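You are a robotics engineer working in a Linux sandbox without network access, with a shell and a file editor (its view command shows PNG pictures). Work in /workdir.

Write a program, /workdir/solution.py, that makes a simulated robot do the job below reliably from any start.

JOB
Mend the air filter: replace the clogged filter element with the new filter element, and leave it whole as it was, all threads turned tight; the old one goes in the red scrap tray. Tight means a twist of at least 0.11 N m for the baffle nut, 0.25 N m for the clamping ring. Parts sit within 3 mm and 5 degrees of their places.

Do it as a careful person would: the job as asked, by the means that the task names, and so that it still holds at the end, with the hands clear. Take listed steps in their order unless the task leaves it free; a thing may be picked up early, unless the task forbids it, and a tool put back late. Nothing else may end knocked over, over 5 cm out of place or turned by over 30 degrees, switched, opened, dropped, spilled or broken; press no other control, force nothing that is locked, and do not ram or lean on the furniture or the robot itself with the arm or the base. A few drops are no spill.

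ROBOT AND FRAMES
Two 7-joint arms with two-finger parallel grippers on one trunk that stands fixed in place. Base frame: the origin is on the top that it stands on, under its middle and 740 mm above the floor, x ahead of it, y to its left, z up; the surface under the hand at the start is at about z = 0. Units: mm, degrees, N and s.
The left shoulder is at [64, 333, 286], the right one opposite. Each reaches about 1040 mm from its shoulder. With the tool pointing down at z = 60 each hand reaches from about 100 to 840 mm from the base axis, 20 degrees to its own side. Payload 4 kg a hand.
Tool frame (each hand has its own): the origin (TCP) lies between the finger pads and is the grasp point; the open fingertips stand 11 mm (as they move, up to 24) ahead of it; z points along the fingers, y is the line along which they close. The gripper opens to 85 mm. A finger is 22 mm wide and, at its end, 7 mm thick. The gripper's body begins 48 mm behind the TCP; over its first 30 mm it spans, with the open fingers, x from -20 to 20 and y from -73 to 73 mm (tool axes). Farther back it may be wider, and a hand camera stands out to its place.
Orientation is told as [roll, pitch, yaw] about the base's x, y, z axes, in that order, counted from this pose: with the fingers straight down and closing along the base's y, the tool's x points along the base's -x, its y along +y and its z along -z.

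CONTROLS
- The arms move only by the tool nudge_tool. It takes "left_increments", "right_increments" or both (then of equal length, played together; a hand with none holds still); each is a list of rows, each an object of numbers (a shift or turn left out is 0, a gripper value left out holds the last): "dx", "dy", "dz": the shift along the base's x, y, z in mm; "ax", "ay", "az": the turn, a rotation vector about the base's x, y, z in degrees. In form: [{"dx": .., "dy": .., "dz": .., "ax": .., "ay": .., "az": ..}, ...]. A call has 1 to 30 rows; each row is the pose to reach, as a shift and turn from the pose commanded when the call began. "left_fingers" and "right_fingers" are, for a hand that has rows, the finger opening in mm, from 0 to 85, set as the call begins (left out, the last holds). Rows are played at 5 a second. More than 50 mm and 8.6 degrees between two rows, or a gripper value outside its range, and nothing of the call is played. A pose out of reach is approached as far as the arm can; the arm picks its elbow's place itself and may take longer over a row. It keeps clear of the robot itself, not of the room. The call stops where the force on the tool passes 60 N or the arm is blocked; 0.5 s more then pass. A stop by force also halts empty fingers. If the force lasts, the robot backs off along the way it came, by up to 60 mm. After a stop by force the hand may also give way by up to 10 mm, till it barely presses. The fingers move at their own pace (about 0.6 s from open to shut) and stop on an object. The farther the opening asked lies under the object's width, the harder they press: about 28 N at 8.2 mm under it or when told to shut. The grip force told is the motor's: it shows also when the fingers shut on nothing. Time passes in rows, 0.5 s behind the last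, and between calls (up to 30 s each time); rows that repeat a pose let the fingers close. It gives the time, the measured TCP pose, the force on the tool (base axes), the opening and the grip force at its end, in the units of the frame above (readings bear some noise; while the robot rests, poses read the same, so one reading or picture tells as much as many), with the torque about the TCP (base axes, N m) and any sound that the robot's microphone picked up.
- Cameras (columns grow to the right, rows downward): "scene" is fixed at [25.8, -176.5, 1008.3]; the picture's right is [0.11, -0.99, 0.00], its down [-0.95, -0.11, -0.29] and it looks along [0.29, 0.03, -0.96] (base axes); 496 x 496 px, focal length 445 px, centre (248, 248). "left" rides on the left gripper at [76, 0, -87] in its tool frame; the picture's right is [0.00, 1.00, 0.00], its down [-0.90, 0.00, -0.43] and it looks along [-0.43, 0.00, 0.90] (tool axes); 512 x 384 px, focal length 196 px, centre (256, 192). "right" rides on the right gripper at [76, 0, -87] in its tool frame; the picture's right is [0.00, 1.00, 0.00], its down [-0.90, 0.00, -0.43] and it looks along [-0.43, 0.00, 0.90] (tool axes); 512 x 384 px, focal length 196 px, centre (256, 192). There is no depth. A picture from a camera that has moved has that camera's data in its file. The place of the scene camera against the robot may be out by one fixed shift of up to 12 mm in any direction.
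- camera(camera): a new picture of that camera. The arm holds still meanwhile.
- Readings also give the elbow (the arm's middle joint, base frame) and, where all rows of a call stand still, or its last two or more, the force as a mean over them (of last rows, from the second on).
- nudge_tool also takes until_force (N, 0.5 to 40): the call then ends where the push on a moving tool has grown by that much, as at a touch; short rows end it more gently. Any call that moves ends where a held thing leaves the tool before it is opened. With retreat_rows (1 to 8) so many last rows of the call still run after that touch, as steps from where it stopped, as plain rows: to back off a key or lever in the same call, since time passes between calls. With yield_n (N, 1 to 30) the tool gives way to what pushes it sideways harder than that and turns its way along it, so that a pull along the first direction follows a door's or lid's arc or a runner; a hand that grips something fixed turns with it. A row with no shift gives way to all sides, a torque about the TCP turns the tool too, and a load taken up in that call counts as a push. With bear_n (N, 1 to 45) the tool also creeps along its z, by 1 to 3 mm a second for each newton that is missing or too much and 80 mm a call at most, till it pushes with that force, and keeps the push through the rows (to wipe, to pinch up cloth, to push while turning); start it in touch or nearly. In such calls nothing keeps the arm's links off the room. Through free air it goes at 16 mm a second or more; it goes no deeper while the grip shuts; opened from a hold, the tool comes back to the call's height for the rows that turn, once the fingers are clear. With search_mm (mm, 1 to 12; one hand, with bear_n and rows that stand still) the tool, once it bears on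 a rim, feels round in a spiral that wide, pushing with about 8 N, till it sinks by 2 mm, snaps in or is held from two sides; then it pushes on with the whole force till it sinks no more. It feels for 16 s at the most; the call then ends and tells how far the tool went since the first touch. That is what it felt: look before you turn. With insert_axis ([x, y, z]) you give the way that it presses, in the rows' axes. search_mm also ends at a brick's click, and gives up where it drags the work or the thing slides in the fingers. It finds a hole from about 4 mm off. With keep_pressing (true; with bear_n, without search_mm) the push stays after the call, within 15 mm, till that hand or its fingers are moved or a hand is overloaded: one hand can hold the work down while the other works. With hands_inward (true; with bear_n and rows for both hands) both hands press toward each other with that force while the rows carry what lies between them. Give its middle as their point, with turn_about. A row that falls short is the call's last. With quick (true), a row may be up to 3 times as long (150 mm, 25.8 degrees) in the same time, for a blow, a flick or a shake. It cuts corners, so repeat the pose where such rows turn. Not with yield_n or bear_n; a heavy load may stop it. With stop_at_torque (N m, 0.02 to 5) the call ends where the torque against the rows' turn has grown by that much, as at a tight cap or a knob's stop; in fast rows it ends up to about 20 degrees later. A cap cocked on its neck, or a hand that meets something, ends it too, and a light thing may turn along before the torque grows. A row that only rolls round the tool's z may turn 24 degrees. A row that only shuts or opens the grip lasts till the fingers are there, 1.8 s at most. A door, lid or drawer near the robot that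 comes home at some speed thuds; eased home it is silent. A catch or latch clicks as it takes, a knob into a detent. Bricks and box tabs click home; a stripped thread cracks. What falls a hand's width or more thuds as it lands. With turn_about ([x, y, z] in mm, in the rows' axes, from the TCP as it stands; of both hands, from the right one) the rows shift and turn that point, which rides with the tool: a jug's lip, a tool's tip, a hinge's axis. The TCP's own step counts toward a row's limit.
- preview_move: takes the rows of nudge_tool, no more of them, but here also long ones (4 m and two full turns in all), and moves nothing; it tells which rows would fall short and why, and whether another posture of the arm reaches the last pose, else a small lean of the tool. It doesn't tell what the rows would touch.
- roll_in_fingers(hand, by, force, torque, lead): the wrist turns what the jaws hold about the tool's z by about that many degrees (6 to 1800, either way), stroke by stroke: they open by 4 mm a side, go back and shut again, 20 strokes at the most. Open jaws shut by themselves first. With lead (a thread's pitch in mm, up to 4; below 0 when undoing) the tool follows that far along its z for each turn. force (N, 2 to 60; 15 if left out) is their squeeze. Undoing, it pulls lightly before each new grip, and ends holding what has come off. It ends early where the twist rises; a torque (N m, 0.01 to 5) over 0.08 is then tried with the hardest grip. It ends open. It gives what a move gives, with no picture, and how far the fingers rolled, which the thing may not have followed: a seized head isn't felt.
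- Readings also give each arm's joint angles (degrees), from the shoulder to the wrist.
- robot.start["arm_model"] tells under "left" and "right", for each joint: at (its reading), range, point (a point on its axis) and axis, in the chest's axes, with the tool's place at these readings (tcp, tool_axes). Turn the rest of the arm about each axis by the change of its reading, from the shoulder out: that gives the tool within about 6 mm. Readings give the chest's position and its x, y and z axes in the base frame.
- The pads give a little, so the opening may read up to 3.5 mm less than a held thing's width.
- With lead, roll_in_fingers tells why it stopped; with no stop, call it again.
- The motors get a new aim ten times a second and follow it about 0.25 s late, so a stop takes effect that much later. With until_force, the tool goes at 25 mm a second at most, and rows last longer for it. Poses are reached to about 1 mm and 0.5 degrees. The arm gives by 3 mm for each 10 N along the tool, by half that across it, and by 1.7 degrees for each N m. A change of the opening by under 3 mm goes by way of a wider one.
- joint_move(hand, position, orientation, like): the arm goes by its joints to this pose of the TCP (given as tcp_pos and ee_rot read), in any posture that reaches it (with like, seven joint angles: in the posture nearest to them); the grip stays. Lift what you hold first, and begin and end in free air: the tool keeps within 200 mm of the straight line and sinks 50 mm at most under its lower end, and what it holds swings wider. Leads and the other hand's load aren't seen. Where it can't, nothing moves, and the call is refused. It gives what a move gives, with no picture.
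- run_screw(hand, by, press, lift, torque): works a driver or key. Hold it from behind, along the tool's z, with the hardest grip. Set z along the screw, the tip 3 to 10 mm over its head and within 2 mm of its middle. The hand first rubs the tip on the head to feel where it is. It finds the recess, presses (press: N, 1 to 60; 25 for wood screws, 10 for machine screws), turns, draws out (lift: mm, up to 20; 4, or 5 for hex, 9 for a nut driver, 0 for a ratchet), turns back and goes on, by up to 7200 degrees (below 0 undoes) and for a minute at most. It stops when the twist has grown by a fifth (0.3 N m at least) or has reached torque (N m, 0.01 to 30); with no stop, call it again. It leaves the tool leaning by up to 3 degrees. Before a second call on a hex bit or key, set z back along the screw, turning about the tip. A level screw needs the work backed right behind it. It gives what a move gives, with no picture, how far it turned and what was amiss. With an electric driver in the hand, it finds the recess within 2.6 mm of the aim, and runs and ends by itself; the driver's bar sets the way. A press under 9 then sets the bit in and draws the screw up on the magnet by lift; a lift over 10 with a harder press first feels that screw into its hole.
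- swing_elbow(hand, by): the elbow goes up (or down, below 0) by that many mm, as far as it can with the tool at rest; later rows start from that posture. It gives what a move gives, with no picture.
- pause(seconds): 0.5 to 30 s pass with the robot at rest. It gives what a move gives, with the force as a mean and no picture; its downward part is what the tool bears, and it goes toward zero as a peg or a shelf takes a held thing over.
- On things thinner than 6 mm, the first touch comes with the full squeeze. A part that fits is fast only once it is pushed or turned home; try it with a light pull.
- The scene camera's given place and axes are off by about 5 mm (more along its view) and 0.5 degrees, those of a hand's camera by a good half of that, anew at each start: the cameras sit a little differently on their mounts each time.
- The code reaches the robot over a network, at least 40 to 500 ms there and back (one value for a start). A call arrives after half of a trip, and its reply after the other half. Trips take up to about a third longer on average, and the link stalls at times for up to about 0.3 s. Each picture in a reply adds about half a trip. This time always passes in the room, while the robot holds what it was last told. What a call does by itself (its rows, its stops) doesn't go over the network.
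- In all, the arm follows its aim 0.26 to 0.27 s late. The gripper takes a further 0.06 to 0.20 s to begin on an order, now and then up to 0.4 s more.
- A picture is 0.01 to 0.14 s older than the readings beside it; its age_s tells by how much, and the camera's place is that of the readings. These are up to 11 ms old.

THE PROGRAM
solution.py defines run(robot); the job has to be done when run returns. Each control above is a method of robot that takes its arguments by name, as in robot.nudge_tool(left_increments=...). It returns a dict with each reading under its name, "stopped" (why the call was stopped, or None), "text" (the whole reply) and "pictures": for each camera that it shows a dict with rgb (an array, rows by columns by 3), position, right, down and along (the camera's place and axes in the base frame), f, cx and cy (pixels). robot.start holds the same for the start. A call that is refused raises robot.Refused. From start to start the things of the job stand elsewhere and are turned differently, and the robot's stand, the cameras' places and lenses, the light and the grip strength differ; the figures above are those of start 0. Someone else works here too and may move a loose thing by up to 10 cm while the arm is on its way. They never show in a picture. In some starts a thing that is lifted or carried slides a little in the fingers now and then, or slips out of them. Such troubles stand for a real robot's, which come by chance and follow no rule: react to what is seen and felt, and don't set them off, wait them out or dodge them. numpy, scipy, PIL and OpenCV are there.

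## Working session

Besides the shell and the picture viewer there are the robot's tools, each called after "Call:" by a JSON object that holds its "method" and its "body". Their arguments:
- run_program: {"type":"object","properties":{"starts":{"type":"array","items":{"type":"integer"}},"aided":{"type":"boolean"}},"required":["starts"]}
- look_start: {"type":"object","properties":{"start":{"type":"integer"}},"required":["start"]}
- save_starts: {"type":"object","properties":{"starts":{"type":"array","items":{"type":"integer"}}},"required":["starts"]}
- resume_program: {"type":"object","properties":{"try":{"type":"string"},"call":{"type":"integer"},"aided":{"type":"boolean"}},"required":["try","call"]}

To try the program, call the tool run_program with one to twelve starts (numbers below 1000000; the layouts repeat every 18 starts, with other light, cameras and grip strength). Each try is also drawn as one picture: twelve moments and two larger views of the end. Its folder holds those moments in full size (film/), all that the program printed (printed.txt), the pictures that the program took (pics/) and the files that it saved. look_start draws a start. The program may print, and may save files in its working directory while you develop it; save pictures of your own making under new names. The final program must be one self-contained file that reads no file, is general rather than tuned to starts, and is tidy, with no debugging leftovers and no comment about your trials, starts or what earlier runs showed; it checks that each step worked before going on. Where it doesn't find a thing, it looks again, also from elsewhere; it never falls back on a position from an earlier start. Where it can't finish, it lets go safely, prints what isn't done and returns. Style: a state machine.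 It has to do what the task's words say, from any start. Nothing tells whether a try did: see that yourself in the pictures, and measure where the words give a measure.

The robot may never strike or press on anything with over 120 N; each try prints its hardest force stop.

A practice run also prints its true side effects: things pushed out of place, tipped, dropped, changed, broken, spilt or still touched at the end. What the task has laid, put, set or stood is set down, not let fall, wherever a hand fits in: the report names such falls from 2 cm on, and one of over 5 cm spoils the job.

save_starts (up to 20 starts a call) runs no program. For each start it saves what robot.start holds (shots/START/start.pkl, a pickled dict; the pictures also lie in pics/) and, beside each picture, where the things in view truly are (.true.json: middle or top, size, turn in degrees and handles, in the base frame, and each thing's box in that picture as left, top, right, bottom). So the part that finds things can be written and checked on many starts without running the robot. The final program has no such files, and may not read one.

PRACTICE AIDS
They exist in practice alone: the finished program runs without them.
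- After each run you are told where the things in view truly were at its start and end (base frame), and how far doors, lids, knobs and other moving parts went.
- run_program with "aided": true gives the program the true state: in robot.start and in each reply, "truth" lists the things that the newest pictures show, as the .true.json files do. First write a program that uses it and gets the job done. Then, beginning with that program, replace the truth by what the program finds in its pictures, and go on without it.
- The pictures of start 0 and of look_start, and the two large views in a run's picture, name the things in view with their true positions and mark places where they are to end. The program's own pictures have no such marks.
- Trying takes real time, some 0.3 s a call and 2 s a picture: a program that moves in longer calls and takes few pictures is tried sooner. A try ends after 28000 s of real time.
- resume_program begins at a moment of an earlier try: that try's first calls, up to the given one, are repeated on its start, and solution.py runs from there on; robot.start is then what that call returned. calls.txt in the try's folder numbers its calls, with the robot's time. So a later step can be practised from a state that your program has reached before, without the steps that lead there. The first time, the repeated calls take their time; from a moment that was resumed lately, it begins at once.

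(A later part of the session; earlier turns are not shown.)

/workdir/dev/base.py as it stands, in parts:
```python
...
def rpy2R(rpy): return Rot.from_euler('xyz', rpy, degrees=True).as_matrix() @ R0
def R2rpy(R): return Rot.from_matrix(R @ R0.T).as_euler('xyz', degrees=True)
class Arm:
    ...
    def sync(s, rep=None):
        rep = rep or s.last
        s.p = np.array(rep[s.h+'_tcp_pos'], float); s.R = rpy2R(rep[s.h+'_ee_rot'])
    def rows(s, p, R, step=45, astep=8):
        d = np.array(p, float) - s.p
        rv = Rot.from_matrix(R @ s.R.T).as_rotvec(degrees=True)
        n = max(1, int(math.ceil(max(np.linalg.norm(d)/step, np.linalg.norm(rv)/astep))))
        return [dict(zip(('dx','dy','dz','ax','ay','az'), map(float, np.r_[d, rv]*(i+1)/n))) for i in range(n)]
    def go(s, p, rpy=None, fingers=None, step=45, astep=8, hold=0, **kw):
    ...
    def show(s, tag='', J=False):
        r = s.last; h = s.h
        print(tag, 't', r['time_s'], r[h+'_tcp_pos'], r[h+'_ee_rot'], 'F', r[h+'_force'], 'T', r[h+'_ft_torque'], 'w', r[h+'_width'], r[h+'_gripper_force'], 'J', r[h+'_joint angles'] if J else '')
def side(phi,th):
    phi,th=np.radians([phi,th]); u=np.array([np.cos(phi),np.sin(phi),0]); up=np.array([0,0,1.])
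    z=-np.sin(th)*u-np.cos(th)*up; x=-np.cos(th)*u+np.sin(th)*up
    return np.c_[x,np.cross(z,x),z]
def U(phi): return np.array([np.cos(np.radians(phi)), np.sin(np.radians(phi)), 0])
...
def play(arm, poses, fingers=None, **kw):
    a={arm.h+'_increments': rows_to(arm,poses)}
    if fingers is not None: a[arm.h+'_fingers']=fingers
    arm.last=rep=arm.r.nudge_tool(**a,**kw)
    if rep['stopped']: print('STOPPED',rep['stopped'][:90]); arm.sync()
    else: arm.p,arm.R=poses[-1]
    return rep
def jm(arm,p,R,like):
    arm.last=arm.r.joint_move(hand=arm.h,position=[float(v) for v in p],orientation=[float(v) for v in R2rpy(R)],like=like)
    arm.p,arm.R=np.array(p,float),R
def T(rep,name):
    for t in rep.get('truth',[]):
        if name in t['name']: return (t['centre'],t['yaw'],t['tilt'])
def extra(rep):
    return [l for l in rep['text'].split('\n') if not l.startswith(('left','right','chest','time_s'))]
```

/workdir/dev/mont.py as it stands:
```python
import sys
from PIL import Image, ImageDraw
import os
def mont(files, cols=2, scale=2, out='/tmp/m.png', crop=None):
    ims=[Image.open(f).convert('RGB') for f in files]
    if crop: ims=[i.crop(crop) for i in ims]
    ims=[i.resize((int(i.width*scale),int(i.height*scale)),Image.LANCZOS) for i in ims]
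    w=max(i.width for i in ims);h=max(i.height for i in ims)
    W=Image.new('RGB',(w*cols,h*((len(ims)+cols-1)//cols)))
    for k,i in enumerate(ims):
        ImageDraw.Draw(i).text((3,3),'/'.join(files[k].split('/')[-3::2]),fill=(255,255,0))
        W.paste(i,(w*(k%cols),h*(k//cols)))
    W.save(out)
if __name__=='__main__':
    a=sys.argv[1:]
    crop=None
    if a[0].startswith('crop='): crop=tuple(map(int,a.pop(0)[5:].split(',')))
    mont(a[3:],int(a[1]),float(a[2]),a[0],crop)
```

```bash
cd /workdir; R=runs/008_start0; head -32 $R/printed.txt | cut -c1-150; tail -3 $R/calls.txt; python3 dev/mont.py crop=130,20,390,320 /tmp/m.png 5 1.4 $(ls $R/pics/*left.png | tail -10)
```

```text
grip t 504.3 [199.6, -249.6, 101.3] [0.0, 0.0, -179.9] F [-0.1, 0.1, 0.4] T [0.02, -0.02, -0.02] w 26.0 27.9 J 
       [([200.0, -250.0, 80.0], -90.0, 0)] []
lift t 505.9 [201.0, -250.5, 105.5] [0.0, 0.0, -179.9] F [-0.6, 0.4, -0.5] T [0.04, 0.02, -0.01] w 26.0 27.4 J 
       [([202.0, -250.0, 84.0], -90.0, 0)] []
STOPPED stopped in row 5 (left hand): the force on the tool changed by as much as was asked; the c
touch t 521.7 [250.4, -360.7, 48.7] [0.2, 0.1, -180.0] F [-0.3, -0.4, 0.6] T [0.03, -0.02, 0.01] w 26.0 28.3 J 
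       [([251.0, -361.0, 27.0], -90.0, 0)] []
grip t 535.6 [284.8, -283.1, 22.9] [0.5, 0.3, -180.0] F [0.4, -0.9, 21.1] T [0.44, 0.1, -0.02] w 52.0 10.4 J 
       [([289.0, -277.0, 16.0], 37.0, 1)] []
STOPPED stopped in row 3 (left hand): the held thing left the tool; the commanded pose is now the 
over t 539.4 [198.8, -246.4, 153.3] [0.6, 0.2, -179.9] F [-0.4, 0.1, -0.7] T [0.0, 0.0, 0.0] w 15.4 0.0 J 
       [([291.0, -286.0, 16.0], 54.0, 0)] []
down t 542.1 [199.6, -247.7, 109.5] [0.6, 0.1, -180.0] F [0.0, 0.3, 0.7] T [0.02, 0.0, -0.02] w 15.4 0.0 J 
       [([291.0, -286.0, 16.0], 54.0, 0)] []
STOPPED stopped in row 11 (left hand): the force on the tool changed by as much as was asked; the 
down t 544.9 [199.4, -247.7, 92.0] [0.7, 0.2, -180.0] F [-0.2, -0.4, -0.4] T [-0.04, 0.03, 0.0] w 15.6 0.6 J 
       [([291.0, -286.0, 16.0], 54.0, 0)] []
placed t 547.6 [197.9, -249.3, 152.1] [0.7, 0.2, -180.0] F [0.4, 0.2, 0.2] T [0.01, 0.01, -0.03] w 40.5 0.0 J 
       [([291.0, -286.0, 16.0], 54.0, 0)] []
grip t 553.7 [213.1, -140.1, 31.4] [0.7, 0.2, -180.0] F [0.8, 0.7, 0.1] T [-0.02, 0.0, 0.01] w 22.6 28.1 J 
       [([213.0, -140.0, 10.0], -91.0, 0)] []
over t 558.2 [199.2, -249.7, 155.2] [-0.2, 0.1, -100.0] F [-0.5, -0.1, 0.3] T [0.03, -0.03, -0.03] w 22.6 27.8 J 
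       [([199.0, -250.0, 134.0], -11.0, 1)] []
STOPPED stopped in row 10 (left hand): the force on the tool changed by as much as was asked; the 
touch t 562.8 [200.1, -249.8, 133.3] [-0.2, 0.1, -100.0] F [0.4, 0.2, 0.7] T [0.01, -0.01, 0.02] w 22.6 27.2 J 
       [([200.0, -250.0, 112.0], -11.0, 0)] []
stroke0 t 566.7 [200.2, -250.2, 132.9] [0.1, 0.0, 119.9] F [-0.2, 0.1, 2.9] T [0.01, 0.0, 0.02] w 22.6 27.6 J 
       [([200.0, -250.0, 112.0], -151.0, 0)] []
stroke1 t 576.7 [200.2, -250.0, 131.8] [0.3, -0.1, 120.0] F [-0.9, 0.2, 0.2] T [0.0, 0.04, 0.0] w 22.4 27.9 J 
       [([200.0, -250.0, 111.0], 70.0, 0)] []
stroke2 t 586.6 [200.0, -250.0, 131.9] [0.1, 0.0, 119.7] F [1.9, 1.1, 2.5] T [-0.01, 0.04, 0.03] w 22.5 27.5 J 
       [([200.0, -250.0, 111.0], -72.0, 0)] []
373 710.2 s nudge_tool
374 711.8 s nudge_tool
375 713.6 s nudge_tool
```

View /tmp/m.png

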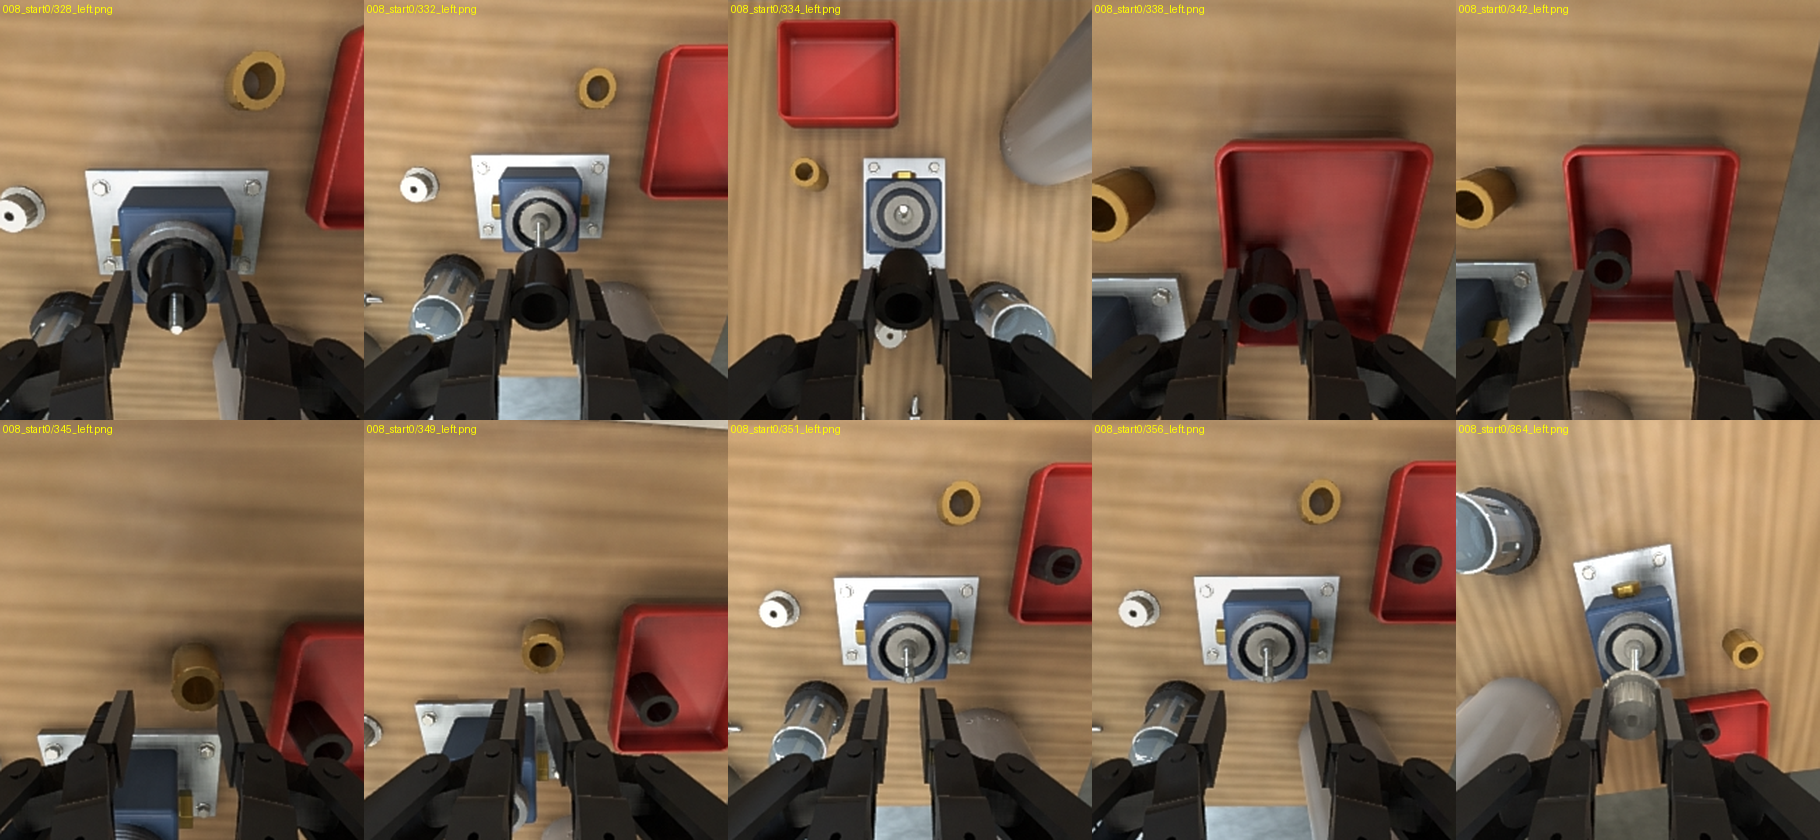

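```bash
cd /workdir; cat > dev/e7.py <<'EOF'
def run(robot):
    L = Arm(robot, 'left')
    c = np.array([200,-250,0.])
    def Y(y): return rpy2R([0,0,y])
    y=R2rpy(L.R)[2]%360; p=L.p.copy()
    for k in range(24):
        y-= 2 if k<10 else 5
        r=play(L,[(p,Y(y))]*6); print(round(y,1),round(r['left_ee_rot'][2]%360,1),r['left_ft_torque'],r['left_force'],r['left_width'],T(r,'nut'),extra(r))
    L.go(L.p, fingers=40, hold=2); r=robot.pause(seconds=2); print(r['text'][:200],T(r,'nut'))
    L.go(c+Z*170,[0,0,180]); r=L.go([260,-400,140]); print(r['text'])
    print(robot.preview_move(left_increments=[dict(dy=-60)])['text'])
EOF
cat dev/base.py dev/e7.py > solution.py
```

```text
(no output)
```

Call:
{"method": "resume_program", "body": {"try": "008_start0", "call": 375, "aided": true}}

```text
start 0: the program ran to its end; ended at 771 s after 29 calls; force stops 0; side effects: none; picture: runs/009_start0/film.png
truly, at the start (base frame, mm): new filter element middle [288.0, -291.0, 16.0], turned 36.0 degrees; filter bowl middle [200.0, -250.0, 111.0], turned -90.0 degrees; bowl guard middle [200.0, -250.0, 97.0], turned -90.0 degrees; baffle nut middle [200.0, -250.0, 106.0], turned -90.0 degrees; clamping ring middle [200.0, -250.0, 68.0], turned -90.0 degrees; red scrap tray top [260.0, -385.0, 4.0], turned -90.0 degrees; scrap tray middle [260.0, -385.0, 13.0], turned -90.0 degrees; leaflet middle [509.0, -246.0, 133.0], turned -93.0 degrees
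truly, at the end (base frame, mm): new filter element middle [265.0, -307.0, 13.0], turned -36.0 degrees; filter bowl middle [110.0, -160.0, 51.0], turned -92.0 degrees; bowl guard middle [110.0, -159.0, 37.0], turned -91.0 degrees; baffle nut middle [200.0, -250.0, 106.0], turned -12.0 degrees; clamping ring middle [110.0, -160.0, 10.0], turned -63.0 degrees; clogged filter element middle [250.0, -363.0, 20.0], turned -97.0 degrees; red scrap tray top [259.0, -383.0, 4.0], turned -90.0 degrees; scrap tray middle [259.0, -383.0, 13.0], turned -90.0 degrees; leaflet middle [509.0, -246.0, 133.0], turned -93.0 degrees; black tube plug middle [137.0, -41.0, 7.0], turned -90.0 degrees; blue tube plug middle [85.0, -51.0, 7.0], turned -90.0 degrees
0, -250.0, 106.0], -12.0, 0) []
180.9 181.4 [-0.04, 0.05, 0.14] [-0.9, 2.3, -1.9] 22.4 ([200.0, -250.0, 106.0], -12.0, 0) []
175.9 176.3 [-0.06, 0.08, 0.18] [-0.5, 3.7, -1.5] 22.6 ([200.0, -250.0, 106.0], -12.0, 0) []
170.9 171.6 [-0.02, 0.0, 0.23] [-1.2, 3.4, 0.1] 22.6 ([200.0, -250.0, 106.0], -12.0, 0) []
165.9 166.3 [0.15, -0.02, 0.09] [-1.1, 2.4, -0.9] 22.6 ([200.0, -250.0, 106.0], -12.0, 0) []
160.9 161.2 [0.11, -0.07, 0.07] [1.4, 2.9, -0.5] 22.6 ([200.0, -250.0, 106.0], -12.0, 0) []
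155.9 156.2 [-0.12, 0.03, -0.01] [0.1, 3.3, 0.2] 22.5 ([200.0, -250.0, 106.0], -12.0, 0) []
150.9 151.4 [0.11, -0.02, 0.16] [-0.4, 4.5, 0.1] 22.5 ([200.0, -250.0, 106.0], -12.0, 0) []
145.9 146.4 [-0.03, 0.06, 0.23] [-0.4, 3.3, -2.6] 22.7 ([200.0, -250.0, 106.0], -12.0, 0) []
140.9 141.5 [0.08, -0.13, 0.17] [0.9, 1.9, -1.0] 22.7 ([200.0, -250.0, 106.0], -12.0, 0) []
135.9 136.5 [0.12, -0.08, 0.11] [-0.1, 3.8, 0.1] 22.7 ([200.0, -250.0, 106.0], -12.0, 0) []
130.9 131.1 [0.09, -0.1, 0.05] [2.5, 1.2, -0.1] 22.7 ([200.0, -250.0, 106.0], -12.0, 0) []
125.9 126.3 [0.04, -0.01, 0.01] [1.6, 3.1, 0.5] 22.6 ([200.0, -250.0, 106.0], -12.0, 0) []
time_s: 765.5
left_tcp_pos: [199.6, -249.4, 124.3]
left_ee_rot: [0.0, 0.0, 126.1]
left_force: [-0.2, 0.1, -0.5]
left_mean force: [0.08, -0.02, 0.04]
left_ft_torque: [-0.01, 0.02, 0.01]
left_width: 40. ([200.0, -250.0, 106.0], -12.0, 0)
time_s: 770.6
left_tcp_pos: [243.1, -363.0, 146.7]
left_ee_rot: [0.2, 0.2, -179.7]
left_force: [-0.2, 0.0, -0.9]
left_ft_torque: [-0.02, -0.03, 0.01]
left_width: 40.1
left_gripper_force: 0.0
left_joint angles: [76.2, 75.1, 42.3, 2.5, -41.7, 102.7, -74.7]
left_elbow: [164.4, -64.0, 390.9]
left hand out of reach, approached as far as the arm can: row 4 (row 4: joint 4 at its end (1 is at the shoulder); short by 40.0 mm and 0.0 degrees)
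right_tcp_pos: [350.6, -459.2, 367.0]
right_ee_rot: [0.0, 0.0, 0.0]
right_force: [-0.5, -0.6, -0.2]
right_ft_torque: [0.0, -0.02, 0.02]
right_width: 85.0
right_gripper_force: 0.1
right_joint angles: [-20.4, 0.5, 3.9, 94.9, 0.0, 84.5, -155.7]
right_elbow: [61.0, -336.6, 706.7]
left joints allow a turn about the tool's z of: [250.0, -100.0]
chest position: [0.2, 0.1, 285.7]
chest axes: [[1.0, 0.0, 0.0], [0.0, 1.0, 0.0], [0.0, 0.0, 1.0]]
left hand would fall short: row 1 (row 1: joint 4 at its end (1 is at the shoulder); short by 59.0 mm and 0.0 degrees; no clear posture reaches the last pose from here; it does with the tool turned by [-21.0, -21.0, 0.0] degrees about the base axes)
```

```bash
cd /workdir; head -16 runs/009_start0/printed.txt | cut -c1-250
```

```text
213.9 214.2 [-0.15, -0.11, 0.07] [3.2, 0.2, -0.2] 22.4 ([200.0, -250.0, 106.0], -8.0, 0) []
211.9 212.4 [0.04, -0.06, 0.09] [3.4, 0.4, 0.3] 22.4 ([200.0, -250.0, 106.0], -10.0, 0) []
209.9 210.3 [0.03, -0.06, 0.18] [3.2, -0.3, -0.3] 22.4 ([200.0, -250.0, 106.0], -12.0, 0) []
207.9 208.7 [0.06, -0.03, 0.21] [2.7, 0.0, 1.2] 22.4 ([200.0, -250.0, 106.0], -12.0, 0) []
205.9 206.3 [0.08, -0.01, 0.2] [4.0, -1.4, -1.0] 22.7 ([200.0, -250.0, 106.0], -12.0, 0) []
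203.9 204.4 [0.11, 0.03, 0.1] [-0.6, -0.8, -0.2] 22.7 ([200.0, -250.0, 106.0], -12.0, 0) []
201.9 202.5 [-0.05, -0.02, 0.16] [-0.5, 0.7, -0.9] 22.7 ([200.0, -250.0, 106.0], -12.0, 0) []
199.9 200.3 [-0.03, -0.01, 0.16] [-1.7, 2.7, 2.7] 22.7 ([200.0, -250.0, 106.0], -12.0, 0) []
197.9 198.4 [0.07, 0.04, 0.14] [-0.5, -0.6, 0.3] 22.7 ([200.0, -250.0, 106.0], -12.0, 0) []
195.9 196.3 [-0.01, 0.01, 0.13] [-0.6, 2.9, 0.5] 22.7 ([200.0, -250.0, 106.0], -12.0, 0) []
190.9 191.1 [-0.05, 0.02, 0.07] [-0.5, 1.2, -0.8] 22.7 ([200.0, -250.0, 106.0], -12.0, 0) []
185.9 186.1 [-0.05, 0.0, 0.01] [-2.0, 3.1, 1.0] 22.4 ([200.0, -250.0, 106.0], -12.0, 0) []
180.9 181.4 [-0.04, 0.05, 0.14] [-0.9, 2.3, -1.9] 22.4 ([200.0, -250.0, 106.0], -12.0, 0) []
175.9 176.3 [-0.06, 0.08, 0.18] [-0.5, 3.7, -1.5] 22.6 ([200.0, -250.0, 106.0], -12.0, 0) []
170.9 171.6 [-0.02, 0.0, 0.23] [-1.2, 3.4, 0.1] 22.6 ([200.0, -250.0, 106.0], -12.0, 0) []
165.9 166.3 [0.15, -0.02, 0.09] [-1.1, 2.4, -0.9] 22.6 ([200.0, -250.0, 106.0], -12.0, 0) []
```

```bash
cd /workdir; tail -4 runs/009_start0/calls.txt; cat > dev/e8.py <<'EOF'
def run(robot):
    L = Arm(robot, 'left')
    c = np.array([200,-250,0.]); TH=62
    def ring(phi,back=5,z=78): return (c+U(phi)*back+Z*z, side(phi,TH))
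    def axt():
        r=L.last; p=np.array(r['left_tcp_pos']); F=np.array(r['left_force']); t=np.array(r['left_ft_torque'])+np.cross((p-c)/1000,F); return round(t[2],2)
    def st(tag): L.show(tag); print('      ',[T(L.last,n) for n in ('ring','guard','filter bowl')],[e[:200] for e in extra(L.last) if 'stopped in' not in e])
    s=np.array([110.3,-159.8,0])
    L.go(c+Z*180); L.go(s+Z*180,[0,0,90],fingers=60); L.go(s+Z*110); L.go(s+Z*87,step=8,hold=2); robot.camera(camera='left')
    L.go(L.p,fingers=25,hold=3); st('grip')
    L.go(s+Z*212,step=25); L.go(c+Z*212,step=25,hold=2); st('over')
    L.go(c+Z*165,step=5,until_force=3); st('down')
    L.go(c+Z*135,step=1.5,until_force=4); st('seat'); robot.camera(camera='left')
    L.go(L.p,fingers=60,hold=3); st('open')
    L.go(c+Z*230,fingers=85); robot.camera(camera='left')
    jm(L,*ring(80,90,200),[55,50,-8,122,41,-60,5])
    L.go(ring(80,70,110)[0]); robot.camera(camera='left')
    r=L.go(ring(80,z=82)[0], step=10, until_force=6)
    z=82
    r=play(L,[ring(p,z=z) for p in np.linspace(80,105,5)[1:]])
    for k in range(20):
        L.go(L.p, fingers=50, hold=3); w=L.last['left_width']
        z0=z-0.7; z=z-0.33
        r=play(L,[ring(p,z=z0) for p in np.linspace(105,40,13)[1:]]+[ring(40,z=z0)]*2,stop_at_torque=0.2); print(k,w,r['time_s'],r['left_force'],r['left_tcp_pos'],axt(),T(r,'ring'),T(r,'guard')[1],extra(r))
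        phi=R2rpy(L.R)[2]
        if r['stopped'] and k>12: break
        L.go(L.p, fingers=75, hold=2)
        r=play(L,[ring(p,z=z) for p in np.linspace(phi,105,10)[1:]])
    for k in range(14):
        phi-=2
        r=play(L,[ring(phi,z=z)]*4); print(round(phi,1),r['left_force'],r['left_width'],axt(),T(r,'ring'),T(r,'guard')[1],extra(r))
EOF
cat dev/base.py dev/e8.py > solution.py
```

```text
401 765.5 s pause
402 767.5 s nudge_tool
403 770.6 s nudge_tool
404 770.7 s preview_move
```

Call:
{"method": "resume_program", "body": {"try": "009_start0", "call": 401, "aided": true}}

```text
start 0: the program ran to its end; ended at 982 s after 99 calls; force stops 0; side effects: filter ring is still touched; picture: runs/010_start0/film.png
truly, at the start (base frame, mm): new filter element middle [288.0, -291.0, 16.0], turned 36.0 degrees; filter bowl middle [200.0, -250.0, 111.0], turned -90.0 degrees; bowl guard middle [200.0, -250.0, 97.0], turned -90.0 degrees; baffle nut middle [200.0, -250.0, 106.0], turned -90.0 degrees; clamping ring middle [200.0, -250.0, 68.0], turned -90.0 degrees; red scrap tray top [260.0, -385.0, 4.0], turned -90.0 degrees; scrap tray middle [260.0, -385.0, 13.0], turned -90.0 degrees; leaflet middle [509.0, -246.0, 133.0], turned -93.0 degrees
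truly, at the end (base frame, mm): new filter element middle [265.0, -307.0, 13.0], turned -36.0 degrees; filter bowl middle [200.0, -251.0, 111.0], turned -92.0 degrees; bowl guard middle [200.0, -251.0, 97.0], turned -91.0 degrees; baffle nut middle [200.0, -250.0, 106.0], turned -12.0 degrees; clamping ring middle [200.0, -250.0, 68.0], turned -82.0 degrees; clogged filter element middle [250.0, -363.0, 20.0], turned -97.0 degrees; red scrap tray top [259.0, -383.0, 4.0], turned -90.0 degrees; scrap tray middle [259.0, -383.0, 13.0], turned -90.0 degrees; blue tube plug middle [189.0, -53.0, 7.0], turned -90.0 degrees; black tube plug middle [241.0, -44.0, 7.0], turned -90.0 degrees; black tube plug middle [137.0, -41.0, 7.0], turned -90.0 degrees; blue tube plug middle [85.0, -51.0, 7.0], turned -90.0 degrees; leaflet middle [509.0, -246.0, 133.0], turned -93.0 degrees
, -26.0, 0) -91.0 []
5 59.1 856.2 [0.1, -6.1, 0.1] [202.7, -247.5, 79.5] -0.02 ([200.0, -250.0, 72.0], -91.0, 0) -91.0 []
6 59.4 865.9 [1.3, -3.2, 1.9] [203.7, -246.9, 80.1] -0.04 ([200.0, -250.0, 72.0], -157.0, 0) -91.0 []
7 58.4 875.2 [0.1, -3.4, 4.2] [203.2, -247.5, 80.5] -0.01 ([200.0, -250.0, 71.0], 139.0, 0) -91.0 []
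8 58.5 885.8 [-1.0, -2.8, 2.8] [203.3, -247.2, 79.7] 0.0 ([200.0, -250.0, 71.0], 73.0, 0) -91.0 []
9 58.4 895.6 [0.6, -2.4, 2.6] [203.6, -247.0, 79.1] -0.01 ([200.0, -250.0, 71.0], 8.0, 0) -91.0 []
10 59.1 904.9 [-1.0, 0.6, 0.3] [203.7, -246.9, 78.9] -0.04 ([200.0, -250.0, 70.0], -58.0, 0) -91.0 []
11 59.2 914.5 [-3.1, -1.1, 1.0] [203.5, -247.1, 78.6] -0.03 ([200.0, -250.0, 70.0], -124.0, 0) -91.0 []
12 59.0 923.8 [2.2, -0.5, 2.7] [203.6, -247.0, 78.5] -0.05 ([200.0, -250.0, 70.0], 170.0, 0) -91.0 []
13 59.3 933.2 [1.9, -2.7, -0.6] [203.4, -247.2, 77.7] 0.09 ([200.0, -250.0, 69.0], 105.0, 0) -91.0 []
14 59.0 942.7 [1.2, 0.3, 3.5] [203.7, -247.0, 78.5] -0.05 ([200.0, -250.0, 69.0], 39.0, 0) -91.0 []
15 59.2 952.3 [0.3, -3.5, 3.2] [203.9, -246.9, 78.1] -0.0 ([200.0, -250.0, 68.0], -26.0, 0) -91.0 []
STOPPED stopped in row 10 (left hand): the torque grew by the amount asked; the commanded pose is 
16 59.2 961.2 [1.7, -2.1, -0.2] [202.3, -245.9, 77.0] 0.04 ([200.0, -250.0, 68.0], -68.0, 0) -91.0 ['stopped in row 10 (left hand): the torque grew by the amount asked; the commanded pose is now the measured one']
59.9 [0.8, -3.3, 1.9] 59.2 0.23 ([200.0, -250.0, 68.0], -69.0, 0) -91.0 []
57.9 [-0.6, -3.9, 1.4] 59.2 0.13 ([200.0, -250.0, 68.0], -71.0, 0) -91.0 []
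55.9 [-1.2, -3.6, 0.2] 59.2 0.38 ([200.0, -250.0, 68.0], -72.0, 0) -91.0 []
53.9 [0.5, -2.7, -0.2] 59.2 0.6 ([200.0, -250.0, 68.0], -74.0, 0) -91.0 []
51.9 [1.8, -4.3, -0.2] 58.6 0.47 ([200.0, -250.0, 68.0], -74.0, 0) -91.0 []
49.9 [1.1, -4.8, 1.1] 58.6 0.34 ([200.0, -250.0, 68.0], -75.0, 0) -91.0 []
47.9 [1.7, -2.3, -0.7] 58.3 0.4 ([200.0, -250.0, 68.0], -75.0, 0) -91.0 []
45.9 [1.9, -2.9, 1.9] 58.3 0.41 ([200.0, -250.0, 68.0], -76.0, 0) -91.0 []
43.9 [0.4, -2.4, 1.5] 58.3 0.86 ([200.0, -250.0, 68.0], -78.0, 0) -91.0 []
41.9 [0.6, -0.8, 2.7] 58.3 0.87 ([200.0, -250.0, 68.0], -79.0, 0) -91.0 []
39.9 [1.3, 0.0, 1.5] 58.3 0.97 ([200.0, -250.0, 68.0], -80.0, 0) -91.0 []
37.9 [1.1, -1.3, 0.7] 59.1 0.96 ([200.0, -250.0, 68.0], -81.0, 0) -91.0 []
35.9 [1.3, 1.8, -1.0] 59.1 0.84 ([200.0, -250.0, 68.0], -82.0, 0) -91.0 []
33.9 [2.7, -2.5, -0.1] 59.2 0.79 ([200.0, -250.0, 68.0], -82.0, 0) -91.0 []
```

```bash
cd /workdir; head -36 runs/010_start0/printed.txt | cut -c1-190
```

```text
grip t 773.2 [108.4, -160.4, 88.6] [0.1, -0.2, 89.9] F [0.1, 0.0, 0.3] T [-0.01, -0.03, 0.0] w 39.9 28.5 J 
       [([109.0, -160.0, 10.0], -63.0, 0), ([109.0, -159.0, 37.0], -91.0, 0), ([108.0, -160.0, 51.0], -92.0, 0)] []
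over t 777.1 [198.6, -251.7, 212.3] [0.1, -0.2, 89.9] F [-1.5, 0.6, -0.6] T [0.0, -0.01, 0.02] w 39.9 27.7 J 
       [([199.0, -251.0, 132.0], -63.0, 0), ([199.0, -251.0, 161.0], -91.0, 0), ([199.0, -251.0, 175.0], -92.0, 0)] []
down t 779.8 [199.3, -250.9, 165.4] [0.1, -0.2, 89.9] F [-0.5, -0.6, -0.3] T [0.01, 0.0, 0.05] w 39.9 28.2 J 
       [([200.0, -251.0, 85.0], -63.0, 0), ([199.0, -250.0, 114.0], -91.0, 0), ([199.0, -250.0, 128.0], -92.0, 0)] []
STOPPED stopped in row 14 (left hand): the force on the tool changed by as much as was asked; the 
seat t 783.3 [199.3, -251.3, 148.4] [0.1, -0.2, 89.9] F [0.0, 0.3, 0.0] T [0.02, 0.04, 0.0] w 39.9 28.0 J 
       [([200.0, -250.0, 74.0], -63.0, 0), ([200.0, -251.0, 97.0], -91.0, 0), ([199.0, -251.0, 111.0], -92.0, 0)] []
open t 785.1 [199.4, -251.3, 148.4] [0.1, -0.2, 89.9] F [0.1, -0.2, 0.3] T [-0.01, 0.0, 0.03] w 59.9 0.0 J 
       [([200.0, -250.0, 74.0], -63.0, 0), ([200.0, -251.0, 97.0], -91.0, 0), ([200.0, -251.0, 111.0], -92.0, 0)] []
0 58.5 806.3 [0.7, -0.6, 1.2] [204.0, -246.6, 81.5] -0.05 ([200.0, -250.0, 74.0], -128.0, 0) -91.0 []
1 58.8 815.8 [-1.8, 1.1, 0.9] [204.0, -246.8, 81.1] -0.03 ([200.0, -250.0, 74.0], 168.0, 0) -91.0 []
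2 59.5 825.9 [-0.7, -1.0, 3.5] [203.9, -246.7, 81.3] -0.03 ([200.0, -250.0, 73.0], 103.0, 0) -91.0 []
3 59.4 835.4 [2.2, 0.1, 0.4] [204.1, -246.5, 80.8] -0.05 ([200.0, -250.0, 73.0], 39.0, 0) -91.0 []
4 59.2 846.0 [0.9, -3.3, 0.7] [204.0, -246.7, 79.4] 0.0 ([200.0, -250.0, 73.0], -26.0, 0) -91.0 []
5 59.1 856.2 [0.1, -6.1, 0.1] [202.7, -247.5, 79.5] -0.02 ([200.0, -250.0, 72.0], -91.0, 0) -91.0 []
6 59.4 865.9 [1.3, -3.2, 1.9] [203.7, -246.9, 80.1] -0.04 ([200.0, -250.0, 72.0], -157.0, 0) -91.0 []
7 58.4 875.2 [0.1, -3.4, 4.2] [203.2, -247.5, 80.5] -0.01 ([200.0, -250.0, 71.0], 139.0, 0) -91.0 []
8 58.5 885.8 [-1.0, -2.8, 2.8] [203.3, -247.2, 79.7] 0.0 ([200.0, -250.0, 71.0], 73.0, 0) -91.0 []
9 58.4 895.6 [0.6, -2.4, 2.6] [203.6, -247.0, 79.1] -0.01 ([200.0, -250.0, 71.0], 8.0, 0) -91.0 []
10 59.1 904.9 [-1.0, 0.6, 0.3] [203.7, -246.9, 78.9] -0.04 ([200.0, -250.0, 70.0], -58.0, 0) -91.0 []
11 59.2 914.5 [-3.1, -1.1, 1.0] [203.5, -247.1, 78.6] -0.03 ([200.0, -250.0, 70.0], -124.0, 0) -91.0 []
12 59.0 923.8 [2.2, -0.5, 2.7] [203.6, -247.0, 78.5] -0.05 ([200.0, -250.0, 70.0], 170.0, 0) -91.0 []
13 59.3 933.2 [1.9, -2.7, -0.6] [203.4, -247.2, 77.7] 0.09 ([200.0, -250.0, 69.0], 105.0, 0) -91.0 []
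14 59.0 942.7 [1.2, 0.3, 3.5] [203.7, -247.0, 78.5] -0.05 ([200.0, -250.0, 69.0], 39.0, 0) -91.0 []
15 59.2 952.3 [0.3, -3.5, 3.2] [203.9, -246.9, 78.1] -0.0 ([200.0, -250.0, 68.0], -26.0, 0) -91.0 []
STOPPED stopped in row 10 (left hand): the torque grew by the amount asked; the commanded pose is 
16 59.2 961.2 [1.7, -2.1, -0.2] [202.3, -245.9, 77.0] 0.04 ([200.0, -250.0, 68.0], -68.0, 0) -91.0 ['stopped in row 10 (left hand): the torque grew by the amount asked; the commanded pose is
59.9 [0.8, -3.3, 1.9] 59.2 0.23 ([200.0, -250.0, 68.0], -69.0, 0) -91.0 []
57.9 [-0.6, -3.9, 1.4] 59.2 0.13 ([200.0, -250.0, 68.0], -71.0, 0) -91.0 []
55.9 [-1.2, -3.6, 0.2] 59.2 0.38 ([200.0, -250.0, 68.0], -72.0, 0) -91.0 []
53.9 [0.5, -2.7, -0.2] 59.2 0.6 ([200.0, -250.0, 68.0], -74.0, 0) -91.0 []
51.9 [1.8, -4.3, -0.2] 58.6 0.47 ([200.0, -250.0, 68.0], -74.0, 0) -91.0 []
49.9 [1.1, -4.8, 1.1] 58.6 0.34 ([200.0, -250.0, 68.0], -75.0, 0) -91.0 []
47.9 [1.7, -2.3, -0.7] 58.3 0.4 ([200.0, -250.0, 68.0], -75.0, 0) -91.0 []
```

```bash
cd /workdir; cat > dev/e9.py <<'EOF'
def run(robot):
    import json
    L = Arm(robot, 'left')
    tt={t['name']:t for t in robot.start['truth']}
    c=np.array(tt['filter bowl']['centre'])*[1,1,0]; e=np.array(tt['new filter element']['centre'])*[1,1,0]
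    def go(p,yaw):
        r=L.go(p,[0,0,yaw],hold=1)
        if 'out of reach' in r['text'] or extra(r): print(p,yaw,[l for l in r['text'].split('\n') if 'reach' in l],extra(r)); L.sync()
        L.show('',True); robot.camera(camera='left')
    go([260,-150,330],90)
    go(c+[10,50,200],110)
    go(c+[10,30,200],190)
    go(c+[0,30,200],270)
    robot.camera(camera='scene')
    yaw=180 if e[0]<280 else 260
    L.go([max(e[0],130),max(e[1],-280),200],[0,0,yaw])
    r=robot.preview_move(left_increments=L.rows(e+Z*200,L.R)); print(r['text'])
    go(e+Z*200,yaw)
    if np.linalg.norm(e-c)>100:
        r=robot.preview_move(left_increments=L.rows(e+Z*37,L.R)); print(r['text'])
        go(e+Z*100,yaw)
EOF
cat dev/base.py dev/e9.py > solution.py
```

```text
(no output)
```

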